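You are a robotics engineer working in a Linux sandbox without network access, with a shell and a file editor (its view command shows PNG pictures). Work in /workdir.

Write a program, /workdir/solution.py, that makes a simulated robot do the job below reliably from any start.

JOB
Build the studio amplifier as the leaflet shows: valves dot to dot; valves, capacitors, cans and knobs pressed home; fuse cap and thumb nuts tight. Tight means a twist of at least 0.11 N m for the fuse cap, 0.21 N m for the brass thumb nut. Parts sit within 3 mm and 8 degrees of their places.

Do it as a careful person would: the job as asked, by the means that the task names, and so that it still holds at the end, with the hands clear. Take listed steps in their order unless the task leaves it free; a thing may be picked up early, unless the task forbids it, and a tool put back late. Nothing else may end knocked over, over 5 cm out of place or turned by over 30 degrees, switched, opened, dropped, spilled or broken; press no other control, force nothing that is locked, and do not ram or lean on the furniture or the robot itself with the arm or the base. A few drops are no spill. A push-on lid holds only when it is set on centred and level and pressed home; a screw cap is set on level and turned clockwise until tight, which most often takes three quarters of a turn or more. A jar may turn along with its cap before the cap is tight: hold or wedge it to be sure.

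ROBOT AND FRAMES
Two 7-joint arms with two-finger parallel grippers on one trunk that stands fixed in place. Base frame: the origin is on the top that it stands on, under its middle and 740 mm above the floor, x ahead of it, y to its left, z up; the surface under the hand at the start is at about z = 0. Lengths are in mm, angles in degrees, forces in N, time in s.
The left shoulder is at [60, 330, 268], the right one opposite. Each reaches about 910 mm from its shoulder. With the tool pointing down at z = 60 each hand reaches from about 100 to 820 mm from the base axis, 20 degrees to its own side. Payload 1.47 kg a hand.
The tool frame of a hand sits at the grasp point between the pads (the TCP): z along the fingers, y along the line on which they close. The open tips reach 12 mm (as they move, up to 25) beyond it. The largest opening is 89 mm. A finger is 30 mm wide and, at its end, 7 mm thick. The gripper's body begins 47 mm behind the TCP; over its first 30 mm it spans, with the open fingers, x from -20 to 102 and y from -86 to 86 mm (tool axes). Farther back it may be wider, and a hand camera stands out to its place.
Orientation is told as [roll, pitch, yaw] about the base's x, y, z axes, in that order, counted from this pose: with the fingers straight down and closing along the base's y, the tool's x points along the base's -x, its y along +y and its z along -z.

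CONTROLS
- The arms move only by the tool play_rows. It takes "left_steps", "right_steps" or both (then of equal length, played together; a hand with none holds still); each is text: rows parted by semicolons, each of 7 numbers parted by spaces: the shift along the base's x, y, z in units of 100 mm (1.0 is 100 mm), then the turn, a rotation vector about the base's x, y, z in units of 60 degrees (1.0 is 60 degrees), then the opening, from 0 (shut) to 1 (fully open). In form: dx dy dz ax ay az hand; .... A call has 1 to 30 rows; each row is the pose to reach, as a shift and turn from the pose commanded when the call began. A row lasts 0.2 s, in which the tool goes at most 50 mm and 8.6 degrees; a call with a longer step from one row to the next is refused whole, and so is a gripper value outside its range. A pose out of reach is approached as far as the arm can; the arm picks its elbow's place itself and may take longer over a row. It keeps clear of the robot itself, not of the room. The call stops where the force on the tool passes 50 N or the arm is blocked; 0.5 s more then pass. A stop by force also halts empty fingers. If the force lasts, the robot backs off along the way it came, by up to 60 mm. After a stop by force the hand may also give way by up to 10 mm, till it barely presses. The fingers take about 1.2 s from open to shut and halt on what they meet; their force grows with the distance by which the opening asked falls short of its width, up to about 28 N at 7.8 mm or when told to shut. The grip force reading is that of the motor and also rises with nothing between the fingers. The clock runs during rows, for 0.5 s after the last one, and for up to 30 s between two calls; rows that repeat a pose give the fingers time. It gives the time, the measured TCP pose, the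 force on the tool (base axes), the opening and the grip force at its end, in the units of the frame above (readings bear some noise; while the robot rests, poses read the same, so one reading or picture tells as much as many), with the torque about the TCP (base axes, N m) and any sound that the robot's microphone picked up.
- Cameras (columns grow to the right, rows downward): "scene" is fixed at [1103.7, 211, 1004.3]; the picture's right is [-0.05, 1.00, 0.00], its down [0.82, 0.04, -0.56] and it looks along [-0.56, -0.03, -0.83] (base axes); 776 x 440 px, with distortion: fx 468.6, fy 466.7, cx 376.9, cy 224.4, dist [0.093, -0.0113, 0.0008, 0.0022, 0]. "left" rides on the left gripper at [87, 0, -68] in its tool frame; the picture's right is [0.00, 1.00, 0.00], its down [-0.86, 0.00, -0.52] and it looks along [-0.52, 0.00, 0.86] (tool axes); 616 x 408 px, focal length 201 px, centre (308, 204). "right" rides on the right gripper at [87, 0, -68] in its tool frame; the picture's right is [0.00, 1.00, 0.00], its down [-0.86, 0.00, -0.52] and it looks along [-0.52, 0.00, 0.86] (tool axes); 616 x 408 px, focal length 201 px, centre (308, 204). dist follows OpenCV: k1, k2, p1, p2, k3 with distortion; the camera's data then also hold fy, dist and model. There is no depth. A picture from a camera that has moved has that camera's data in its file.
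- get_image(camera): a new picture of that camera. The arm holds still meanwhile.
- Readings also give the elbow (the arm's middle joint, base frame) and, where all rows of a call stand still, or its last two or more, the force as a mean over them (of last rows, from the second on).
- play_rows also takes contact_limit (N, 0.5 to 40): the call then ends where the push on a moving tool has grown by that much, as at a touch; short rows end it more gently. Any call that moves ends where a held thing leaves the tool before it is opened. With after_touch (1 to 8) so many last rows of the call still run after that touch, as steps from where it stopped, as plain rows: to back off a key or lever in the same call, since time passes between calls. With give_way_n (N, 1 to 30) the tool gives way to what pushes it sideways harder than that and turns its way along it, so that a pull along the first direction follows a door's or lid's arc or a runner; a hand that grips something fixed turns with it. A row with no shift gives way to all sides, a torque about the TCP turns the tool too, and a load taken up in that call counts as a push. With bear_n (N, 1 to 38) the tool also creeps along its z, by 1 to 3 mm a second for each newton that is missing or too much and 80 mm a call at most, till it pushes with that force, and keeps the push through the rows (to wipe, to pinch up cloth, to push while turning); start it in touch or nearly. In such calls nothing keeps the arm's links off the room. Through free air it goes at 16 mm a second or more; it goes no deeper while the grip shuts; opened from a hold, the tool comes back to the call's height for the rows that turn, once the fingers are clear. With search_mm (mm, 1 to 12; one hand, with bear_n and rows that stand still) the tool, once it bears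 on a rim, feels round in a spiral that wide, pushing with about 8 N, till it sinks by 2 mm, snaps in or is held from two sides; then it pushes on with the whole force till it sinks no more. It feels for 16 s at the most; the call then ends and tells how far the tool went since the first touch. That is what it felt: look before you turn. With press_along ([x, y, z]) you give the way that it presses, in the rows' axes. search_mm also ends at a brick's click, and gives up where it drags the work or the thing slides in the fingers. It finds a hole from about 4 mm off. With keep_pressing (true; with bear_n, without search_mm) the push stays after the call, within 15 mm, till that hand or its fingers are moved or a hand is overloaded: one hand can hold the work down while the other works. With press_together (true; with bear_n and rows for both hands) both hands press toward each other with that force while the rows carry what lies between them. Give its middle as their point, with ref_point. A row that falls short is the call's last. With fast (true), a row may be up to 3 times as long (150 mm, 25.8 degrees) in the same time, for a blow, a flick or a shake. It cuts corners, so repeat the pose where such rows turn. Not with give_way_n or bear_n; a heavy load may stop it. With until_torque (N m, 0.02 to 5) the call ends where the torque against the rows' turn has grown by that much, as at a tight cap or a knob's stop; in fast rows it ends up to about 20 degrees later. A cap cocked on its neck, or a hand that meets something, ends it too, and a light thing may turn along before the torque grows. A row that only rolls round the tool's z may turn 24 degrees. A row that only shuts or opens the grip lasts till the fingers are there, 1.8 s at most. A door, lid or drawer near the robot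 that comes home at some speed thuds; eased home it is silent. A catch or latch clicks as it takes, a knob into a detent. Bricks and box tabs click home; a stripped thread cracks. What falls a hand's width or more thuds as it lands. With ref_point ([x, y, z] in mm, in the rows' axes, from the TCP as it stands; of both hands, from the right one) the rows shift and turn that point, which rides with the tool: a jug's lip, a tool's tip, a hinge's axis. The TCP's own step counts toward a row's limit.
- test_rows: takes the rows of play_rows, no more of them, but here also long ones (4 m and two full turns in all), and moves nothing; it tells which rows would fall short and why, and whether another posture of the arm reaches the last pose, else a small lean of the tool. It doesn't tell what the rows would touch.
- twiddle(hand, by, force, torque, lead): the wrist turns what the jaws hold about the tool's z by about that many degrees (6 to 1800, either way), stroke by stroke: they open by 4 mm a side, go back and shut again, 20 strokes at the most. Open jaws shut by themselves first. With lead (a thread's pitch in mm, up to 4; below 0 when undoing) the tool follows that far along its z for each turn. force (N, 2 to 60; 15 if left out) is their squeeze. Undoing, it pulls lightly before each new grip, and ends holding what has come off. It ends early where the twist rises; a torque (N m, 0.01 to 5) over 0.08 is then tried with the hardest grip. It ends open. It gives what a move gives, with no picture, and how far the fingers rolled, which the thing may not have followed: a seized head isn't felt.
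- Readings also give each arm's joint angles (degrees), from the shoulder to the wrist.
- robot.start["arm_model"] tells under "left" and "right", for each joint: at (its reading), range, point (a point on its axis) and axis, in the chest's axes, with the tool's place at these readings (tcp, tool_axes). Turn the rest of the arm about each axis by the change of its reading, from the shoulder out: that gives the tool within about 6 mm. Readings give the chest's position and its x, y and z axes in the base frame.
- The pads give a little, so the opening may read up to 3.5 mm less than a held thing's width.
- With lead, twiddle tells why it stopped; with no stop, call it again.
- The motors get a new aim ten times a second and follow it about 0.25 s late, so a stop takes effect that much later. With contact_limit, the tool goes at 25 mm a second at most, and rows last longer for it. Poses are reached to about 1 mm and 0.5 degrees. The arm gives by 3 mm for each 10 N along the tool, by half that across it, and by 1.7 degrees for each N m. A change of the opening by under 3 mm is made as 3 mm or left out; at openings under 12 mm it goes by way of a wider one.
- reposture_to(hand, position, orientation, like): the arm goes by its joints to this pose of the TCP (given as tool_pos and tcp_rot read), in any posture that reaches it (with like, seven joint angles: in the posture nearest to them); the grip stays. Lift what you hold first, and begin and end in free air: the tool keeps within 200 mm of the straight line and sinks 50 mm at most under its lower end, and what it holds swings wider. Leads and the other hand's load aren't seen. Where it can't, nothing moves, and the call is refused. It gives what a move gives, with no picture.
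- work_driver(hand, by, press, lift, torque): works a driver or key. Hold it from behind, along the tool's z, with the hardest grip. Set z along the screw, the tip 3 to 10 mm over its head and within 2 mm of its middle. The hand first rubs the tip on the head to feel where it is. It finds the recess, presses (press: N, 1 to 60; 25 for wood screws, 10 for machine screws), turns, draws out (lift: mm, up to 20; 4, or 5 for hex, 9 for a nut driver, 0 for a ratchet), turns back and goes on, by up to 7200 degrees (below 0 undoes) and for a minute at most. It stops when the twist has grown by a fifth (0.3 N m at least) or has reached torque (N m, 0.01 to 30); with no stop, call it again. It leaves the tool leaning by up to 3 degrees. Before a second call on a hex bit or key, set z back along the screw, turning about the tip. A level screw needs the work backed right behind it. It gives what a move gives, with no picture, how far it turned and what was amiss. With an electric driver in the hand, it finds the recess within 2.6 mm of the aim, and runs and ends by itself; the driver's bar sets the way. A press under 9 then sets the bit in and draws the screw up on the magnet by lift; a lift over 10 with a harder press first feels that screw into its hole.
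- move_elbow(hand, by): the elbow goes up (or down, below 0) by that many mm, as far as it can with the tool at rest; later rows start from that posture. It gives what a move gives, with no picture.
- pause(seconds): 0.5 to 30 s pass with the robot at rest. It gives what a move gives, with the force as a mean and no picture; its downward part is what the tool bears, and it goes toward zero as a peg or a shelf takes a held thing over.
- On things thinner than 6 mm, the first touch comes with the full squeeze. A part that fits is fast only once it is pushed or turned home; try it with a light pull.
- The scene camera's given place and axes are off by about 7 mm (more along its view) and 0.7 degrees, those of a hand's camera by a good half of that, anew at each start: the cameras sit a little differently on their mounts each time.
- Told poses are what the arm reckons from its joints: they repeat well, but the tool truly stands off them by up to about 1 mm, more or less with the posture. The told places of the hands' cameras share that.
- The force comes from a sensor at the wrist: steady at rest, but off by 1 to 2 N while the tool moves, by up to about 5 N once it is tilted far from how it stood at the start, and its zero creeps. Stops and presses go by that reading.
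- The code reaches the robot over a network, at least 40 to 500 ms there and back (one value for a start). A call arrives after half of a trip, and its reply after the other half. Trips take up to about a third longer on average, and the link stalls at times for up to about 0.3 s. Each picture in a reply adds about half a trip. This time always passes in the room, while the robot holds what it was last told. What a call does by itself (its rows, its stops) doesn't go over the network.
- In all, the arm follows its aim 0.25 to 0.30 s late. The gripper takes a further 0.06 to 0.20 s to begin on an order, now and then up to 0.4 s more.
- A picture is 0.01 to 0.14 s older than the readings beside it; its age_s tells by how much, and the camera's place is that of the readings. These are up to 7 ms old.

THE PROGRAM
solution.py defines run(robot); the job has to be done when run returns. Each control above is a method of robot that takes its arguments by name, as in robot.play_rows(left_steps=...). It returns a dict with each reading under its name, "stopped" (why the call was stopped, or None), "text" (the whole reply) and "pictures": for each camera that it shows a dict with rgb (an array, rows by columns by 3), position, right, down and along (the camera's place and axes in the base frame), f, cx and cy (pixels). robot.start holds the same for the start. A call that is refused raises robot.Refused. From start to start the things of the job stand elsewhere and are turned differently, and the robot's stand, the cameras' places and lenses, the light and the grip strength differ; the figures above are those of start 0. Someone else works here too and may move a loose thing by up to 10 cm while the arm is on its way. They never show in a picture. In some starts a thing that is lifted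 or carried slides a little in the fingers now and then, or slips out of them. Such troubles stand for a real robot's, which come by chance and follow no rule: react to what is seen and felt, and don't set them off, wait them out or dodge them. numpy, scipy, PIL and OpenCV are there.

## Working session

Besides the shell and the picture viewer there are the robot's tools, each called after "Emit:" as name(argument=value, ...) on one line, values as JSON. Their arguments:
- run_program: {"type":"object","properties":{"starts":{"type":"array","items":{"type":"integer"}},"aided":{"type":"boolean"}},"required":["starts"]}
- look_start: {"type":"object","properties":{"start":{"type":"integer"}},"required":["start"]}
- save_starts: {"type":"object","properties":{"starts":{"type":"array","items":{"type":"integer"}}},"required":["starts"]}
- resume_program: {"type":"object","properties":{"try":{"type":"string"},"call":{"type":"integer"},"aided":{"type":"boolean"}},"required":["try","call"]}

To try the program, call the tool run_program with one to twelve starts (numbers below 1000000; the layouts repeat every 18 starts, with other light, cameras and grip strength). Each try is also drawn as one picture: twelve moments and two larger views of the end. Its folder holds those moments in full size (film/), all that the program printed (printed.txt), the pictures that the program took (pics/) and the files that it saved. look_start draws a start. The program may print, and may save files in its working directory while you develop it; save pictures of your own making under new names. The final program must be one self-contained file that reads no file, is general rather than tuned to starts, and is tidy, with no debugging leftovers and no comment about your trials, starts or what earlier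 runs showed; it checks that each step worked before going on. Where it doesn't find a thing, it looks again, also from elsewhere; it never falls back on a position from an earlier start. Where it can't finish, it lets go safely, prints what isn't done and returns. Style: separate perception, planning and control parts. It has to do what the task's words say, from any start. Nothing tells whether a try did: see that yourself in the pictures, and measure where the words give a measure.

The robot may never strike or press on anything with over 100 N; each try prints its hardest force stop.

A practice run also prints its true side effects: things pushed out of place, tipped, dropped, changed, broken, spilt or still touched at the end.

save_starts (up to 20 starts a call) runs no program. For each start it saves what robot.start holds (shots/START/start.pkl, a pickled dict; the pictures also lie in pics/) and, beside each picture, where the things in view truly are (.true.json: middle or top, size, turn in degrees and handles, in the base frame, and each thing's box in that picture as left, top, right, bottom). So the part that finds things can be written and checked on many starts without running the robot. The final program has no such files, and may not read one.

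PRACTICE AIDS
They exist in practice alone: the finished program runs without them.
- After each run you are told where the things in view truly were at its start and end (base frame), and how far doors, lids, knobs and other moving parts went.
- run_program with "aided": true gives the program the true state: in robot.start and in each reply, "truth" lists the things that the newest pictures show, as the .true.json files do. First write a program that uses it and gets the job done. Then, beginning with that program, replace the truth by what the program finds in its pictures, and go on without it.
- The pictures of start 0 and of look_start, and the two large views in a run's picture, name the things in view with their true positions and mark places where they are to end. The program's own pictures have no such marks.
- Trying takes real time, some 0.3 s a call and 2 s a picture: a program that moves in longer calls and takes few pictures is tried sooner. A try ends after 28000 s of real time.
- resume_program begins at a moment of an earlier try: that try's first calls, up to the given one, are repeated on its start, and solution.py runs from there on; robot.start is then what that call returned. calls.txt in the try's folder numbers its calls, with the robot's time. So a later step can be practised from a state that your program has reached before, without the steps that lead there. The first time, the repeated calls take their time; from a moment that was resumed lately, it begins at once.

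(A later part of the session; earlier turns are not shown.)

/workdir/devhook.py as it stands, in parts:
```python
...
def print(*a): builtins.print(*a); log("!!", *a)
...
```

Emit:
run_program(starts=[150,151,152,153,154,155,156,157,159,160,161,164])

```text
start 150: the program ran to its end; ended at 2076 s after 970 calls; force stops 0; side effects: none; picture: runs/019_start150/film.png
truly, at the start (base frame, mm): amplifier chassis middle [400.0, 138.0, 92.0], turned 45.0 degrees; cartridge fuse middle [771.0, 371.0, 24.0], turned 31.0 degrees; valve guard middle [621.0, 459.0, 31.0], turned 31.0 degrees; can capacitor middle [271.0, -175.0, 50.0], turned 45.0 degrees; can capacitor middle [172.0, -133.0, 50.0], turned 45.0 degrees; driver valve middle [293.0, -300.0, 14.0], turned -133.0 degrees; driver valve middle [334.0, -223.0, 40.0], turned -141.0 degrees; rectifier valve middle [169.0, 140.0, 54.0], turned -173.0 degrees; output valve middle [235.0, -69.0, 65.0], turned 45.0 degrees; output valve middle [87.0, -77.0, 65.0], turned 45.0 degrees; fluted knob middle [656.0, 222.0, 29.0], turned 31.0 degrees; fluted knob middle [708.0, 253.0, 29.0], turned 31.0 degrees; fluted knob middle [760.0, 283.0, 29.0], turned 31.0 degrees; shield can middle [608.0, 362.0, 57.0], turned 31.0 degrees; shield can middle [694.0, 413.0, 57.0], turned 31.0 degrees; fuse cap middle [811.0, 314.0, 33.0], turned 31.0 degrees
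truly, at the end (base frame, mm): amplifier chassis middle [400.0, 138.0, 92.0], turned 45.0 degrees; valve guard middle [399.0, 138.0, 160.0], turned 45.0 degrees; can capacitor middle [336.0, 170.0, 80.0], turned 45.0 degrees; can capacitor middle [375.0, 210.0, 80.0], turned -135.0 degrees; driver valve middle [398.0, 40.0, 76.0], turned 45.0 degrees; rectifier valve middle [356.0, 94.0, 90.0], turned 45.0 degrees; output valve middle [400.0, 138.0, 95.0], turned 45.0 degrees; output valve middle [443.0, 182.0, 95.0], turned 45.0 degrees; fluted knob middle [442.0, 84.0, 62.0], turned 44.0 degrees; fluted knob middle [510.0, 152.0, 62.0], turned 45.0 degrees; fluted knob middle [476.0, 118.0, 62.0], turned 45.0 degrees; shield can middle [352.0, -6.0, 87.0], turned 44.0 degrees; shield can middle [398.0, 40.0, 87.0], turned 45.0 degrees; fuse cap middle [547.0, 189.0, 81.0], turned 59.0 degrees; brass thumb nut middle [329.0, 67.0, 178.0], turned 16.0 degrees; brass thumb nut middle [470.0, 208.0, 178.0], turned -71.0 degrees
Setback: the fingers missed the knob.
Setback: the knob slipped out of the fingers.
Setback: the capacitor slipped out of the fingers.
Setback: there is no room to put the rectifier valve in as it is held.
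The amplifier is built.

start 151: the program ran to its end; ended at 1497 s after 749 calls; force stops 0; side effects: none; picture: runs/019_start151/film.png
truly, at the start (base frame, mm): amplifier chassis middle [400.0, 138.0, 92.0], turned 45.0 degrees; cartridge fuse middle [763.0, 399.0, 24.0], turned 40.0 degrees; valve guard middle [600.0, 460.0, 31.0], turned 40.0 degrees; can capacitor middle [303.0, -299.0, 16.0], turned -138.0 degrees; can capacitor middle [182.0, -139.0, 50.0], turned 42.0 degrees; driver valve middle [223.0, -237.0, 46.0], turned 42.0 degrees; driver valve middle [334.0, -136.0, 46.0], turned 42.0 degrees; rectifier valve middle [126.0, 94.0, 54.0], turned -35.0 degrees; output valve middle [249.0, -79.0, 65.0], turned 42.0 degrees; output valve middle [100.0, -78.0, 65.0], turned 42.0 degrees; fluted knob middle [675.0, 233.0, 29.0], turned 40.0 degrees; fluted knob middle [721.0, 271.0, 29.0], turned 40.0 degrees; fluted knob middle [766.0, 310.0, 29.0], turned 40.0 degrees; shield can middle [604.0, 362.0, 57.0], turned 40.0 degrees; shield can middle [680.0, 427.0, 57.0], turned 40.0 degrees; fuse cap middle [812.0, 349.0, 33.0], turned 40.0 degrees
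truly, at the end (base frame, mm): amplifier chassis middle [400.0, 138.0, 92.0], turned 45.0 degrees; valve guard middle [400.0, 137.0, 160.0], turned 45.0 degrees; can capacitor middle [375.0, 210.0, 80.0], turned -135.0 degrees; can capacitor middle [335.0, 170.0, 80.0], turned 45.0 degrees; rectifier valve middle [356.0, 94.0, 90.0], turned 45.0 degrees; output valve middle [443.0, 181.0, 95.0], turned 45.0 degrees; output valve middle [399.0, 138.0, 95.0], turned 45.0 degrees; fluted knob middle [442.0, 84.0, 62.0], turned 45.0 degrees; fluted knob middle [476.0, 118.0, 62.0], turned 45.0 degrees; fluted knob middle [510.0, 152.0, 62.0], turned 45.0 degrees; shield can middle [352.0, -6.0, 87.0], turned 45.0 degrees; shield can middle [398.0, 40.0, 87.0], turned 42.0 degrees; fuse cap middle [547.0, 189.0, 81.0], turned 54.0 degrees; brass thumb nut middle [470.0, 208.0, 178.0], turned -70.0 degrees; brass thumb nut middle [329.0, 67.0, 178.0], turned -102.0 degrees; amplifier leaflet middle [369.0, 606.0, 133.0], turned 48.0 degrees
The amplifier is built.

start 152: the program ran to its end; ended at 1515 s after 783 calls; force stops 0; side effects: none; picture: runs/019_start152/film.png
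truly, at the start (base frame, mm): amplifier chassis middle [400.0, 138.0, 92.0], turned 45.0 degrees; cartridge fuse middle [809.0, 273.0, 19.0], turned 89.0 degrees; valve guard middle [583.0, 421.0, 31.0], turned 57.0 degrees; can capacitor middle [279.0, -187.0, 50.0], turned 45.0 degrees; can capacitor middle [180.0, -145.0, 50.0], turned 45.0 degrees; driver valve middle [226.0, -240.0, 46.0], turned 45.0 degrees; driver valve middle [308.0, -251.0, 40.0], turned 23.0 degrees; rectifier valve middle [120.0, 25.0, 54.0], turned -133.0 degrees; output valve middle [244.0, -81.0, 65.0], turned 45.0 degrees; output valve middle [95.0, -88.0, 65.0], turned 45.0 degrees; fluted knob middle [720.0, 224.0, 29.0], turned 57.0 degrees; fluted knob middle [753.0, 274.0, 29.0], turned 57.0 degrees; fluted knob middle [786.0, 324.0, 29.0], turned 57.0 degrees; shield can middle [615.0, 328.0, 57.0], turned 57.0 degrees; shield can middle [670.0, 412.0, 57.0], turned 57.0 degrees; fuse cap middle [819.0, 375.0, 33.0], turned 57.0 degrees
truly, at the end (base frame, mm): amplifier chassis middle [400.0, 138.0, 92.0], turned 45.0 degrees; valve guard middle [400.0, 138.0, 160.0], turned 45.0 degrees; can capacitor middle [336.0, 170.0, 80.0], turned 45.0 degrees; can capacitor middle [375.0, 210.0, 80.0], turned 45.0 degrees; rectifier valve middle [356.0, 94.0, 90.0], turned 45.0 degrees; output valve middle [443.0, 182.0, 95.0], turned 45.0 degrees; output valve middle [399.0, 138.0, 95.0], turned 45.0 degrees; fluted knob middle [442.0, 84.0, 62.0], turned 44.0 degrees; fluted knob middle [476.0, 118.0, 62.0], turned 45.0 degrees; fluted knob middle [510.0, 152.0, 62.0], turned 45.0 degrees; shield can middle [398.0, 40.0, 87.0], turned 66.0 degrees; shield can middle [352.0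, -6.0, 87.0], turned 46.0 degrees; fuse cap middle [547.0, 189.0, 81.0], turned 126.0 degrees; brass thumb nut middle [470.0, 209.0, 178.0], turned -131.0 degrees; brass thumb nut middle [329.0, 67.0, 178.0], turned -34.0 degrees; amplifier leaflet middle [369.0, 556.0, 133.0], turned 50.0 degrees
Setback: the shield can slipped out of the fingers.
The amplifier is built.

start 153: the program ran to its end; ended at 1458 s after 729 calls; force stops 0; side effects: none; picture: runs/019_start153/film.png
truly, at the start (base frame, mm): amplifier chassis middle [400.0, 138.0, 92.0], turned 45.0 degrees; cartridge fuse middle [779.0, 384.0, 24.0], turned 44.0 degrees; valve guard middle [613.0, 435.0, 31.0], turned 44.0 degrees; can capacitor middle [300.0, -266.0, 16.0], turned 115.0 degrees; can capacitor middle [175.0, -131.0, 50.0], turned 42.0 degrees; driver valve middle [347.0, -202.0, 40.0], turned -14.0 degrees; driver valve middle [387.0, -153.0, 40.0], turned -135.0 degrees; rectifier valve middle [151.0, 104.0, 54.0], turned 70.0 degrees; output valve middle [242.0, -71.0, 65.0], turned 42.0 degrees; output valve middle [93.0, -71.0, 65.0], turned 42.0 degrees; fluted knob middle [701.0, 212.0, 29.0], turned 44.0 degrees; fluted knob middle [744.0, 254.0, 29.0], turned 44.0 degrees; fluted knob middle [788.0, 295.0, 29.0], turned 44.0 degrees; shield can middle [622.0, 338.0, 57.0], turned 44.0 degrees; shield can middle [695.0, 407.0, 57.0], turned 44.0 degrees; fuse cap middle [831.0, 337.0, 33.0], turned 44.0 degrees
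truly, at the end (base frame, mm): amplifier chassis middle [400.0, 138.0, 92.0], turned 45.0 degrees; valve guard middle [400.0, 138.0, 160.0], turned 45.0 degrees; can capacitor middle [375.0, 210.0, 80.0], turned 45.0 degrees; can capacitor middle [335.0, 170.0, 81.0], turned 45.0 degrees; rectifier valve middle [356.0, 94.0, 90.0], turned 45.0 degrees; output valve middle [443.0, 181.0, 95.0], turned 45.0 degrees; output valve middle [399.0, 138.0, 95.0], turned 45.0 degrees; fluted knob middle [442.0, 84.0, 62.0], turned 45.0 degrees; fluted knob middle [476.0, 118.0, 62.0], turned 46.0 degrees; fluted knob middle [510.0, 152.0, 62.0], turned 45.0 degrees; shield can middle [352.0, -6.0, 87.0], turned 45.0 degrees; shield can middle [398.0, 40.0, 87.0], turned 45.0 degrees; fuse cap middle [547.0, 189.0, 81.0], turned 109.0 degrees; brass thumb nut middle [470.0, 208.0, 178.0], turned 19.0 degrees; brass thumb nut middle [329.0, 67.0, 178.0], turned -166.0 degrees; amplifier leaflet middle [429.0, 570.0, 133.0], turned 51.0 degrees
The amplifier is built.

start 154: the program ran to its end; ended at 1335 s after 788 calls; force stops 0; side effects: none; picture: runs/019_start154/film.png
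truly, at the start (base frame, mm): amplifier chassis middle [400.0, 138.0, 92.0], turned 45.0 degrees; cartridge fuse middle [755.0, 369.0, 24.0], turned 33.0 degrees; valve guard middle [602.0, 451.0, 31.0], turned 33.0 degrees; can capacitor middle [268.0, -11.0, 37.0], turned -68.0 degrees; can capacitor middle [168.0, -153.0, 50.0], turned 47.0 degrees; driver valve middle [330.0, -230.0, 40.0], turned 142.0 degrees; driver valve middle [359.0, -190.0, 40.0], turned 49.0 degrees; rectifier valve middle [121.0, 87.0, 54.0], turned -113.0 degrees; output valve middle [230.0, -88.0, 65.0], turned 47.0 degrees; output valve middle [81.0, -99.0, 65.0], turned 47.0 degrees; fluted knob middle [645.0, 216.0, 29.0], turned 33.0 degrees; fluted knob middle [696.0, 248.0, 29.0], turned 33.0 degrees; fluted knob middle [746.0, 281.0, 29.0], turned 33.0 degrees; shield can middle [593.0, 354.0, 57.0], turned 33.0 degrees; shield can middle [677.0, 408.0, 57.0], turned 33.0 degrees; fuse cap middle [797.0, 313.0, 33.0], turned 33.0 degrees
truly, at the end (base frame, mm): amplifier chassis middle [400.0, 138.0, 92.0], turned 45.0 degrees; valve guard middle [401.0, 138.0, 160.0], turned 45.0 degrees; can capacitor middle [375.0, 210.0, 80.0], turned 45.0 degrees; can capacitor middle [336.0, 170.0, 80.0], turned 45.0 degrees; rectifier valve middle [356.0, 94.0, 90.0], turned 45.0 degrees; output valve middle [443.0, 182.0, 95.0], turned 45.0 degrees; output valve middle [399.0, 138.0, 95.0], turned 45.0 degrees; fluted knob middle [510.0, 152.0, 62.0], turned 46.0 degrees; fluted knob middle [442.0, 84.0, 62.0], turned 45.0 degrees; fluted knob middle [476.0, 118.0, 62.0], turned 45.0 degrees; shield can middle [352.0, -6.0, 87.0], turned 46.0 degrees; shield can middle [398.0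, 40.0, 87.0], turned 47.0 degrees; fuse cap middle [547.0, 189.0, 81.0], turned 50.0 degrees; brass thumb nut middle [470.0, 209.0, 178.0], turned 35.0 degrees; brass thumb nut middle [329.0, 67.0, 178.0], turned -2.0 degrees; amplifier leaflet middle [389.0, 627.0, 133.0], turned 45.0 degrees
The amplifier is built.

start 155: the program ran to its end; ended at 1267 s after 704 calls; force stops 0; side effects: none; picture: runs/019_start155/film.png
truly, at the start (base frame, mm): amplifier chassis middle [400.0, 138.0, 92.0], turned 45.0 degrees; cartridge fuse middle [746.0, 358.0, 24.0], turned 41.0 degrees; valve guard middle [582.0, 417.0, 31.0], turned 41.0 degrees; can capacitor middle [279.0, -187.0, 50.0], turned 45.0 degrees; can capacitor middle [180.0, -145.0, 50.0], turned 45.0 degrees; driver valve middle [226.0, -240.0, 46.0], turned 45.0 degrees; driver valve middle [332.0, -134.0, 46.0], turned 45.0 degrees; rectifier valve middle [123.0, 81.0, 54.0], turned -143.0 degrees; output valve middle [244.0, -81.0, 65.0], turned 45.0 degrees; output valve middle [358.0, -202.0, 59.0], turned -146.0 degrees; fluted knob middle [659.0, 191.0, 29.0], turned 41.0 degrees; fluted knob middle [705.0, 230.0, 29.0], turned 41.0 degrees; fluted knob middle [750.0, 269.0, 29.0], turned 41.0 degrees; shield can middle [587.0, 320.0, 57.0], turned 41.0 degrees; shield can middle [662.0, 385.0, 57.0], turned 41.0 degrees; fuse cap middle [795.0, 309.0, 33.0], turned 41.0 degrees
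truly, at the end (base frame, mm): amplifier chassis middle [400.0, 138.0, 92.0], turned 45.0 degrees; valve guard middle [400.0, 139.0, 160.0], turned 44.0 degrees; can capacitor middle [336.0, 170.0, 80.0], turned 45.0 degrees; can capacitor middle [375.0, 210.0, 80.0], turned 45.0 degrees; rectifier valve middle [356.0, 94.0, 90.0], turned 45.0 degrees; output valve middle [443.0, 181.0, 95.0], turned 45.0 degrees; output valve middle [399.0, 138.0, 95.0], turned 45.0 degrees; fluted knob middle [442.0, 84.0, 62.0], turned 44.0 degrees; fluted knob middle [476.0, 118.0, 62.0], turned 45.0 degrees; fluted knob middle [510.0, 152.0, 62.0], turned 46.0 degrees; shield can middle [398.0, 40.0, 87.0], turned 44.0 degrees; shield can middle [352.0, -6.0, 87.0], turned 45.0 degrees; fuse cap middle [547.0, 189.0, 81.0], turned 57.0 degrees; brass thumb nut middle [329.0, 67.0, 178.0], turned -151.0 degrees; brass thumb nut middle [470.0, 209.0, 178.0], turned 142.0 degrees; amplifier leaflet middle [370.0, 520.0, 133.0], turned 58.0 degrees
The amplifier is built.

start 156: the program ran to its end; ended at 1378 s after 741 calls; force stops 0; side effects: none; picture: runs/019_start156/film.png
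truly, at the start (base frame, mm): amplifier chassis middle [400.0, 138.0, 92.0], turned 45.0 degrees; cartridge fuse middle [792.0, 366.0, 24.0], turned 44.0 degrees; valve guard middle [625.0, 415.0, 31.0], turned 44.0 degrees; can capacitor middle [276.0, -189.0, 50.0], turned 43.0 degrees; can capacitor middle [179.0, -142.0, 50.0], turned 43.0 degrees; driver valve middle [221.0, -240.0, 46.0], turned 43.0 degrees; driver valve middle [372.0, -236.0, 14.0], turned -132.0 degrees; rectifier valve middle [82.0, 66.0, 18.0], turned 45.0 degrees; output valve middle [245.0, -81.0, 65.0], turned 43.0 degrees; output valve middle [96.0, -83.0, 65.0], turned 43.0 degrees; fluted knob middle [715.0, 194.0, 29.0], turned 44.0 degrees; fluted knob middle [758.0, 236.0, 29.0], turned 44.0 degrees; fluted knob middle [801.0, 278.0, 29.0], turned 44.0 degrees; shield can middle [636.0, 318.0, 57.0], turned 44.0 degrees; shield can middle [707.0, 388.0, 57.0], turned 44.0 degrees; fuse cap middle [844.0, 320.0, 33.0], turned 44.0 degrees
truly, at the end (base frame, mm): amplifier chassis middle [400.0, 138.0, 92.0], turned 45.0 degrees; valve guard middle [400.0, 139.0, 160.0], turned 45.0 degrees; can capacitor middle [336.0, 170.0, 80.0], turned 45.0 degrees; can capacitor middle [375.0, 210.0, 80.0], turned 45.0 degrees; rectifier valve middle [356.0, 94.0, 90.0], turned 45.0 degrees; output valve middle [399.0, 138.0, 95.0], turned 45.0 degrees; output valve middle [443.0, 182.0, 95.0], turned 45.0 degrees; fluted knob middle [476.0, 118.0, 62.0], turned 45.0 degrees; fluted knob middle [510.0, 152.0, 62.0], turned 45.0 degrees; fluted knob middle [442.0, 84.0, 62.0], turned 45.0 degrees; shield can middle [398.0, 40.0, 87.0], turned 45.0 degrees; shield can middle [352.0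, -6.0, 87.0], turned 45.0 degrees; fuse cap middle [547.0, 189.0, 81.0], turned 148.0 degrees; brass thumb nut middle [329.0, 67.0, 178.0], turned 25.0 degrees; brass thumb nut middle [470.0, 209.0, 178.0], turned 60.0 degrees; amplifier leaflet middle [406.0, 544.0, 133.0], turned 64.0 degrees
The amplifier is built.

start 157: the program ran to its end; ended at 1419 s after 811 calls; force stops 0; side effects: none; picture: runs/019_start157/film.png
truly, at the start (base frame, mm): amplifier chassis middle [400.0, 138.0, 92.0], turned 45.0 degrees; cartridge fuse middle [751.0, 195.0, 19.0], turned -171.0 degrees; valve guard middle [570.0, 467.0, 31.0], turned 47.0 degrees; can capacitor middle [374.0, -183.0, 16.0], turned -53.0 degrees; can capacitor middle [173.0, -147.0, 50.0], turned 47.0 degrees; driver valve middle [222.0, -241.0, 46.0], turned 47.0 degrees; driver valve middle [267.0, -282.0, 40.0], turned 171.0 degrees; rectifier valve middle [216.0, 54.0, 51.0], turned 137.0 degrees; output valve middle [234.0, -81.0, 65.0], turned 47.0 degrees; output valve middle [86.0, -94.0, 65.0], turned 47.0 degrees; fluted knob middle [671.0, 250.0, 29.0], turned 47.0 degrees; fluted knob middle [712.0, 294.0, 29.0], turned 47.0 degrees; fluted knob middle [753.0, 338.0, 29.0], turned 47.0 degrees; shield can middle [585.0, 371.0, 57.0], turned 47.0 degrees; shield can middle [654.0, 444.0, 57.0], turned 47.0 degrees; fuse cap middle [794.0, 382.0, 33.0], turned 47.0 degrees
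truly, at the end (base frame, mm): amplifier chassis middle [400.0, 138.0, 92.0], turned 45.0 degrees; valve guard middle [399.0, 138.0, 160.0], turned 45.0 degrees; can capacitor middle [375.0, 210.0, 80.0], turned -135.0 degrees; can capacitor middle [336.0, 170.0, 80.0], turned 45.0 degrees; rectifier valve middle [355.0, 94.0, 90.0], turned 45.0 degrees; output valve middle [443.0, 181.0, 95.0], turned 45.0 degrees; output valve middle [400.0, 138.0, 95.0], turned 45.0 degrees; fluted knob middle [442.0, 84.0, 62.0], turned 44.0 degrees; fluted knob middle [476.0, 118.0, 62.0], turned 44.0 degrees; fluted knob middle [510.0, 152.0, 62.0], turned 45.0 degrees; shield can middle [398.0, 40.0, 87.0], turned 47.0 degrees; shield can middle [352.0, -6.0, 87.0], turned 45.0 degrees; fuse cap middle [547.0, 189.0, 81.0], turned 57.0 degrees; brass thumb nut middle [470.0, 208.0, 178.0], turned 37.0 degrees; brass thumb nut middle [329.0, 67.0, 178.0], turned 8.0 degrees; amplifier leaflet middle [357.0, 569.0, 133.0], turned 35.0 degrees
The amplifier is built.

start 159: the program ran to its end; ended at 1202 s after 700 calls; force stops 0; side effects: none; picture: runs/019_start159/film.png
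truly, at the start (base frame, mm): amplifier chassis middle [400.0, 138.0, 92.0], turned 45.0 degrees; cartridge fuse middle [761.0, 356.0, 24.0], turned 34.0 degrees; valve guard middle [605.0, 434.0, 31.0], turned 34.0 degrees; can capacitor middle [279.0, -187.0, 50.0], turned 45.0 degrees; can capacitor middle [180.0, -145.0, 50.0], turned 45.0 degrees; driver valve middle [226.0, -240.0, 46.0], turned 45.0 degrees; driver valve middle [332.0, -134.0, 46.0], turned 45.0 degrees; rectifier valve middle [147.0, 136.0, 54.0], turned 163.0 degrees; output valve middle [244.0, -81.0, 65.0], turned 45.0 degrees; output valve middle [339.0, -215.0, 59.0], turned 152.0 degrees; fluted knob middle [655.0, 200.0, 29.0], turned 34.0 degrees; fluted knob middle [704.0, 234.0, 29.0], turned 34.0 degrees; fluted knob middle [754.0, 267.0, 29.0], turned 34.0 degrees; shield can middle [598.0, 337.0, 57.0], turned 34.0 degrees; shield can middle [681.0, 393.0, 57.0], turned 34.0 degrees; fuse cap middle [804.0, 301.0, 33.0], turned 34.0 degrees
truly, at the end (base frame, mm): amplifier chassis middle [400.0, 138.0, 92.0], turned 45.0 degrees; valve guard middle [398.0, 138.0, 160.0], turned 45.0 degrees; can capacitor middle [336.0, 170.0, 80.0], turned 45.0 degrees; can capacitor middle [375.0, 210.0, 80.0], turned 45.0 degrees; rectifier valve middle [356.0, 94.0, 90.0], turned 45.0 degrees; output valve middle [443.0, 181.0, 95.0], turned 45.0 degrees; output valve middle [399.0, 138.0, 95.0], turned 45.0 degrees; fluted knob middle [442.0, 84.0, 62.0], turned 45.0 degrees; fluted knob middle [476.0, 118.0, 62.0], turned 45.0 degrees; fluted knob middle [510.0, 152.0, 62.0], turned 45.0 degrees; shield can middle [352.0, -6.0, 87.0], turned 45.0 degrees; shield can middle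 [398.0, 40.0, 87.0], turned 46.0 degrees; fuse cap middle [547.0, 189.0, 81.0], turned 51.0 degrees; brass thumb nut middle [470.0, 209.0, 178.0], turned -101.0 degrees; brass thumb nut middle [329.0, 67.0, 178.0], turned -90.0 degrees; amplifier leaflet middle [443.0, 587.0, 133.0], turned 49.0 degrees
The amplifier is built.

start 160: the program ran to its end; ended at 1359 s after 734 calls; force stops 0; side effects: none; picture: runs/019_start160/film.png
truly, at the start (base frame, mm): amplifier chassis middle [433.0, 139.0, 92.0], turned -35.0 degrees; cartridge fuse middle [797.0, 365.0, 24.0], turned 32.0 degrees; valve guard middle [645.0, 449.0, 31.0], turned 32.0 degrees; can capacitor middle [279.0, -187.0, 50.0], turned 45.0 degrees; can capacitor middle [180.0, -145.0, 50.0], turned 45.0 degrees; driver valve middle [347.0, -213.0, 40.0], turned -61.0 degrees; driver valve middle [420.0, -80.0, 14.0], turned -52.0 degrees; rectifier valve middle [140.0, 91.0, 54.0], turned -40.0 degrees; output valve middle [244.0, -81.0, 65.0], turned 45.0 degrees; output valve middle [95.0, -88.0, 65.0], turned 45.0 degrees; fluted knob middle [686.0, 213.0, 29.0], turned 32.0 degrees; fluted knob middle [737.0, 245.0, 29.0], turned 32.0 degrees; fluted knob middle [788.0, 277.0, 29.0], turned 32.0 degrees; shield can middle [635.0, 352.0, 57.0], turned 32.0 degrees; shield can middle [719.0, 405.0, 57.0], turned 32.0 degrees; fuse cap middle [839.0, 309.0, 33.0], turned 32.0 degrees
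truly, at the end (base frame, mm): amplifier chassis middle [432.0, 138.0, 92.0], turned -35.0 degrees; valve guard middle [432.0, 139.0, 160.0], turned -35.0 degrees; can capacitor middle [453.0, 207.0, 80.0], turned -35.0 degrees; can capacitor middle [499.0, 175.0, 80.0], turned -35.0 degrees; driver valve middle [283.0, 159.0, 76.0], turned -35.0 degrees; driver valve middle [336.0, 122.0, 76.0], turned -35.0 degrees; rectifier valve middle [382.0, 174.0, 90.0], turned -35.0 degrees; output valve middle [483.0, 103.0, 95.0], turned -35.0 degrees; output valve middle [432.0, 138.0, 95.0], turned -35.0 degrees; fluted knob middle [387.0, 87.0, 62.0], turned -36.0 degrees; fluted knob middle [466.0, 32.0, 62.0], turned -34.0 degrees; fluted knob middle [427.0, 60.0, 62.0], turned -35.0 degrees; shield can middle [283.0, 159.0, 87.0], turned -34.0 degrees; shield can middle [336.0, 122.0, 87.0], turned -35.0 degrees; fuse cap middle [509.0, 3.0, 81.0], turned 62.0 degrees; brass thumb nut middle [350.0, 195.0, 178.0], turned -115.0 degrees
The amplifier is built.

start 161: the program ran to its end; ended at 1555 s after 828 calls; force stops 0; side effects: none; picture: runs/019_start161/film.png
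truly, at the start (base frame, mm): amplifier chassis middle [400.0, 138.0, 92.0], turned 45.0 degrees; cartridge fuse middle [780.0, 380.0, 24.0], turned 34.0 degrees; valve guard middle [624.0, 458.0, 31.0], turned 34.0 degrees; can capacitor middle [314.0, -274.0, 16.0], turned 46.0 degrees; can capacitor middle [182.0, -125.0, 50.0], turned 42.0 degrees; driver valve middle [223.0, -222.0, 46.0], turned 42.0 degrees; driver valve middle [387.0, -161.0, 40.0], turned 171.0 degrees; rectifier valve middle [167.0, -3.0, 60.0], turned 42.0 degrees; output valve middle [249.0, -64.0, 65.0], turned 42.0 degrees; output valve middle [100.0, -64.0, 65.0], turned 42.0 degrees; fluted knob middle [674.0, 224.0, 29.0], turned 34.0 degrees; fluted knob middle [724.0, 258.0, 29.0], turned 34.0 degrees; fluted knob middle [773.0, 291.0, 29.0], turned 34.0 degrees; shield can middle [618.0, 361.0, 57.0], turned 34.0 degrees; shield can middle [700.0, 417.0, 57.0], turned 34.0 degrees; fuse cap middle [823.0, 325.0, 33.0], turned 34.0 degrees
truly, at the end (base frame, mm): amplifier chassis middle [400.0, 138.0, 92.0], turned 45.0 degrees; valve guard middle [399.0, 137.0, 160.0], turned 45.0 degrees; can capacitor middle [375.0, 210.0, 80.0], turned 45.0 degrees; can capacitor middle [336.0, 170.0, 80.0], turned 45.0 degrees; rectifier valve middle [356.0, 94.0, 90.0], turned 45.0 degrees; output valve middle [444.0, 181.0, 95.0], turned 45.0 degrees; output valve middle [399.0, 138.0, 95.0], turned 45.0 degrees; fluted knob middle [442.0, 84.0, 62.0], turned 45.0 degrees; fluted knob middle [476.0, 118.0, 62.0], turned 46.0 degrees; fluted knob middle [510.0, 152.0, 62.0], turned 46.0 degrees; shield can middle [398.0, 40.0, 87.0], turned 48.0 degrees; shield can middle [352.0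, -6.0, 87.0], turned 45.0 degrees; fuse cap middle [547.0, 189.0, 81.0], turned 92.0 degrees; brass thumb nut middle [329.0, 67.0, 178.0], turned -72.0 degrees; brass thumb nut middle [470.0, 208.0, 178.0], turned 12.0 degrees; amplifier leaflet middle [346.0, 578.0, 133.0], turned 39.0 degrees
Setback: the fingers missed the shield can.
The amplifier is built.

start 164: the program ran to its end; ended at 1913 s after 925 calls; force stops 0; side effects: none; picture: runs/019_start164/film.png
truly, at the start (base frame, mm): amplifier chassis middle [400.0, 138.0, 92.0], turned 45.0 degrees; cartridge fuse middle [809.0, 255.0, 19.0], turned 51.0 degrees; valve guard middle [591.0, 456.0, 31.0], turned 38.0 degrees; can capacitor middle [279.0, -187.0, 50.0], turned 45.0 degrees; can capacitor middle [180.0, -145.0, 50.0], turned 45.0 degrees; driver valve middle [287.0, -261.0, 40.0], turned 143.0 degrees; driver valve middle [332.0, -217.0, 40.0], turned 90.0 degrees; rectifier valve middle [130.0, 77.0, 54.0], turned -34.0 degrees; output valve middle [244.0, -81.0, 65.0], turned 45.0 degrees; output valve middle [95.0, -88.0, 65.0], turned 45.0 degrees; fluted knob middle [656.0, 226.0, 29.0], turned 38.0 degrees; fluted knob middle [703.0, 263.0, 29.0], turned 38.0 degrees; fluted knob middle [750.0, 300.0, 29.0], turned 38.0 degrees; shield can middle [590.0, 359.0, 57.0], turned 38.0 degrees; shield can middle [669.0, 420.0, 57.0], turned 38.0 degrees; fuse cap middle [798.0, 336.0, 33.0], turned 38.0 degrees
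truly, at the end (base frame, mm): amplifier chassis middle [400.0, 138.0, 92.0], turned 45.0 degrees; valve guard middle [400.0, 139.0, 160.0], turned 45.0 degrees; can capacitor middle [336.0, 170.0, 80.0], turned 45.0 degrees; can capacitor middle [375.0, 210.0, 80.0], turned 45.0 degrees; rectifier valve middle [356.0, 94.0, 90.0], turned 45.0 degrees; output valve middle [443.0, 181.0, 95.0], turned 45.0 degrees; output valve middle [400.0, 138.0, 95.0], turned 45.0 degrees; fluted knob middle [442.0, 84.0, 62.0], turned 45.0 degrees; fluted knob middle [510.0, 152.0, 62.0], turned 45.0 degrees; fluted knob middle [476.0, 118.0, 62.0], turned 45.0 degrees; shield can middle [352.0, -6.0, 87.0], turned 45.0 degrees; shield can middle [398.0, 40.0, 87.0], turned 47.0 degrees; fuse cap middle [547.0, 189.0, 81.0], turned 49.0 degrees; brass thumb nut middle [470.0, 208.0, 178.0], turned -169.0 degrees; brass thumb nut middle [329.0, 67.0, 178.0], turned 161.0 degrees; amplifier leaflet middle [355.0, 560.0, 133.0], turned 55.0 degrees
Setback: the fingers missed the knob.
Setback: the capacitor slipped out of the fingers.
Setback: the valve guard slipped out of the fingers.
The amplifier is built.
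```

```bash
cd /workdir; ls runs/019_start160 runs/019_start160/film; cat runs/019_start160/printed.txt; tail -30 runs/019_start160/calls.txt | cut -c1-220
```

```text
runs/019_start160:
calls.txt
film
film.png
pics
printed.txt
solution.py

runs/019_start160/film:
00_0s.png
01_59s.png
02_93s.png
03_167s.png
04_235s.png
05_326s.png
06_457s.png
07_628s.png
08_862s.png
09_1008s.png
10_1180s.png
11_1359s.png
The amplifier is built.
705 1312.2 s play_rows
706 1313.5 s play_rows
707 1315.8 s play_rows
708 1317.9 s play_rows
709 1319.7 s play_rows
710 1320.6 s play_rows
711 1322.5 s play_rows
712 1324.4 s play_rows
713 1325.3 s play_rows
714 1326.2 s play_rows
715 1327.7 s play_rows
716 1329.9 s play_rows
717 1332.0 s play_rows
718 1333.7 s play_rows
719 1334.6 s play_rows
720 1336.5 s play_rows
721 1338.6 s play_rows
722 1339.5 s play_rows
723 1340.4 s play_rows
724 1341.9 s play_rows
725 1344.0 s play_rows
726 1345.3 s play_rows
727 1346.2 s play_rows
728 1347.7 s play_rows
729 1348.6 s play_rows
730 1350.1 s play_rows
731 1351.1 s play_rows
732 1352.5 s play_rows
733 1354.2 s play_rows
734 1358.7 s play_rows
```

View /workdir/runs/019_start160/film.png

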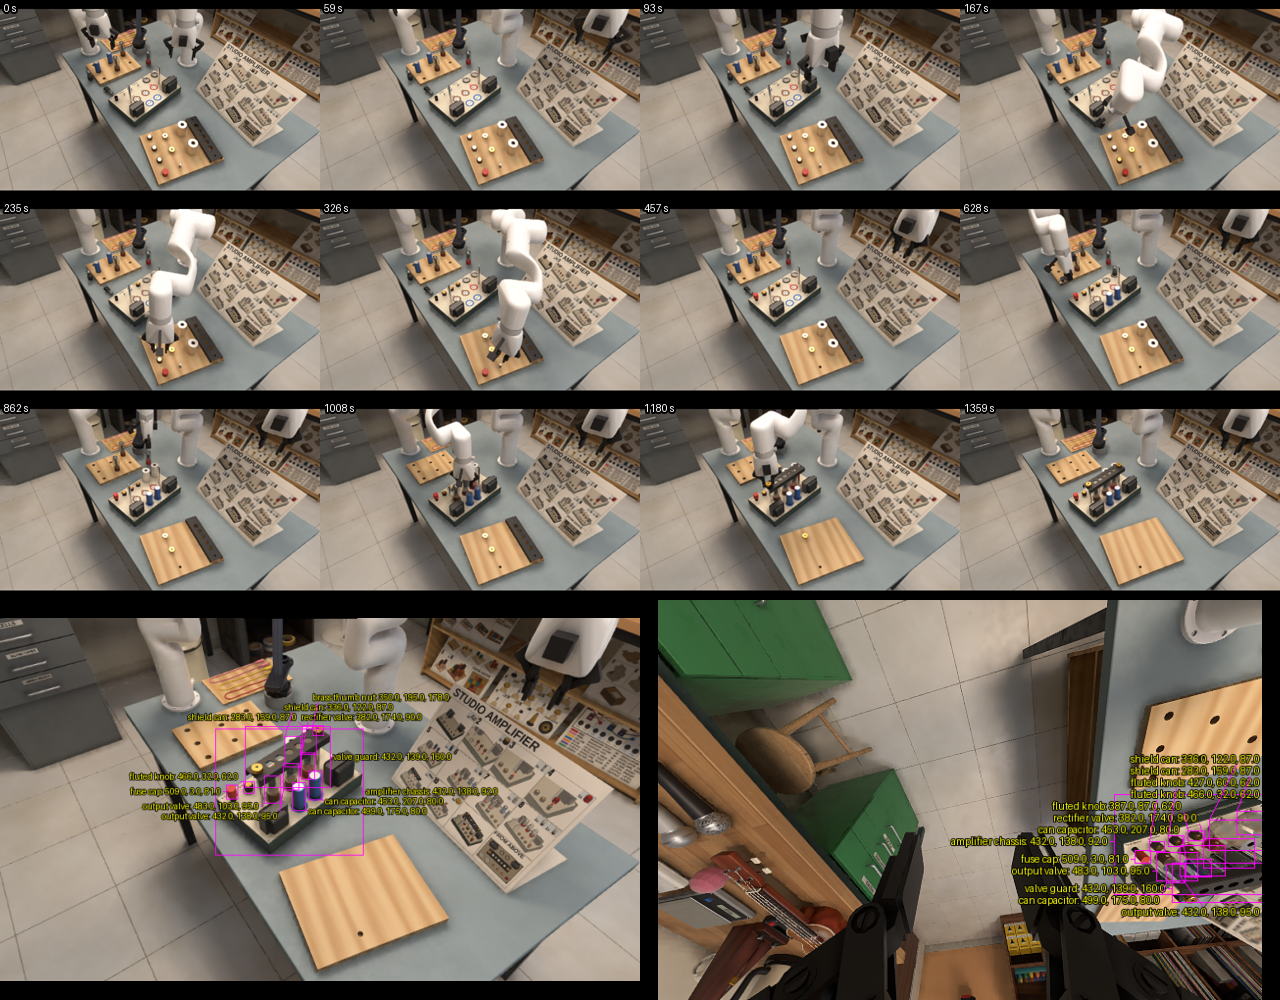

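```bash
cd /workdir; ls runs/019_start160/pics | tail -12; python3 - <<'E'
import cv2,glob,numpy as np
f=cv2.imread('runs/019_start160/film/11_1359s.png');print(f.shape)
h,w=f.shape[:2]
c=f[int(h*.25):int(h*.66),int(w*.31):int(w*.60)]
c=cv2.resize(c,None,fx=900/c.shape[1],fy=900/c.shape[1],interpolation=cv2.INTER_CUBIC)
cv2.imwrite('v/end160.png',c)
E
```

```text
593_left.json
593_left.png
602_left.json
602_left.png
606_left.json
606_left.png
696_left.json
696_left.png
702_left.json
702_left.png
707_left.json
707_left.png
(400, 640, 3)
```

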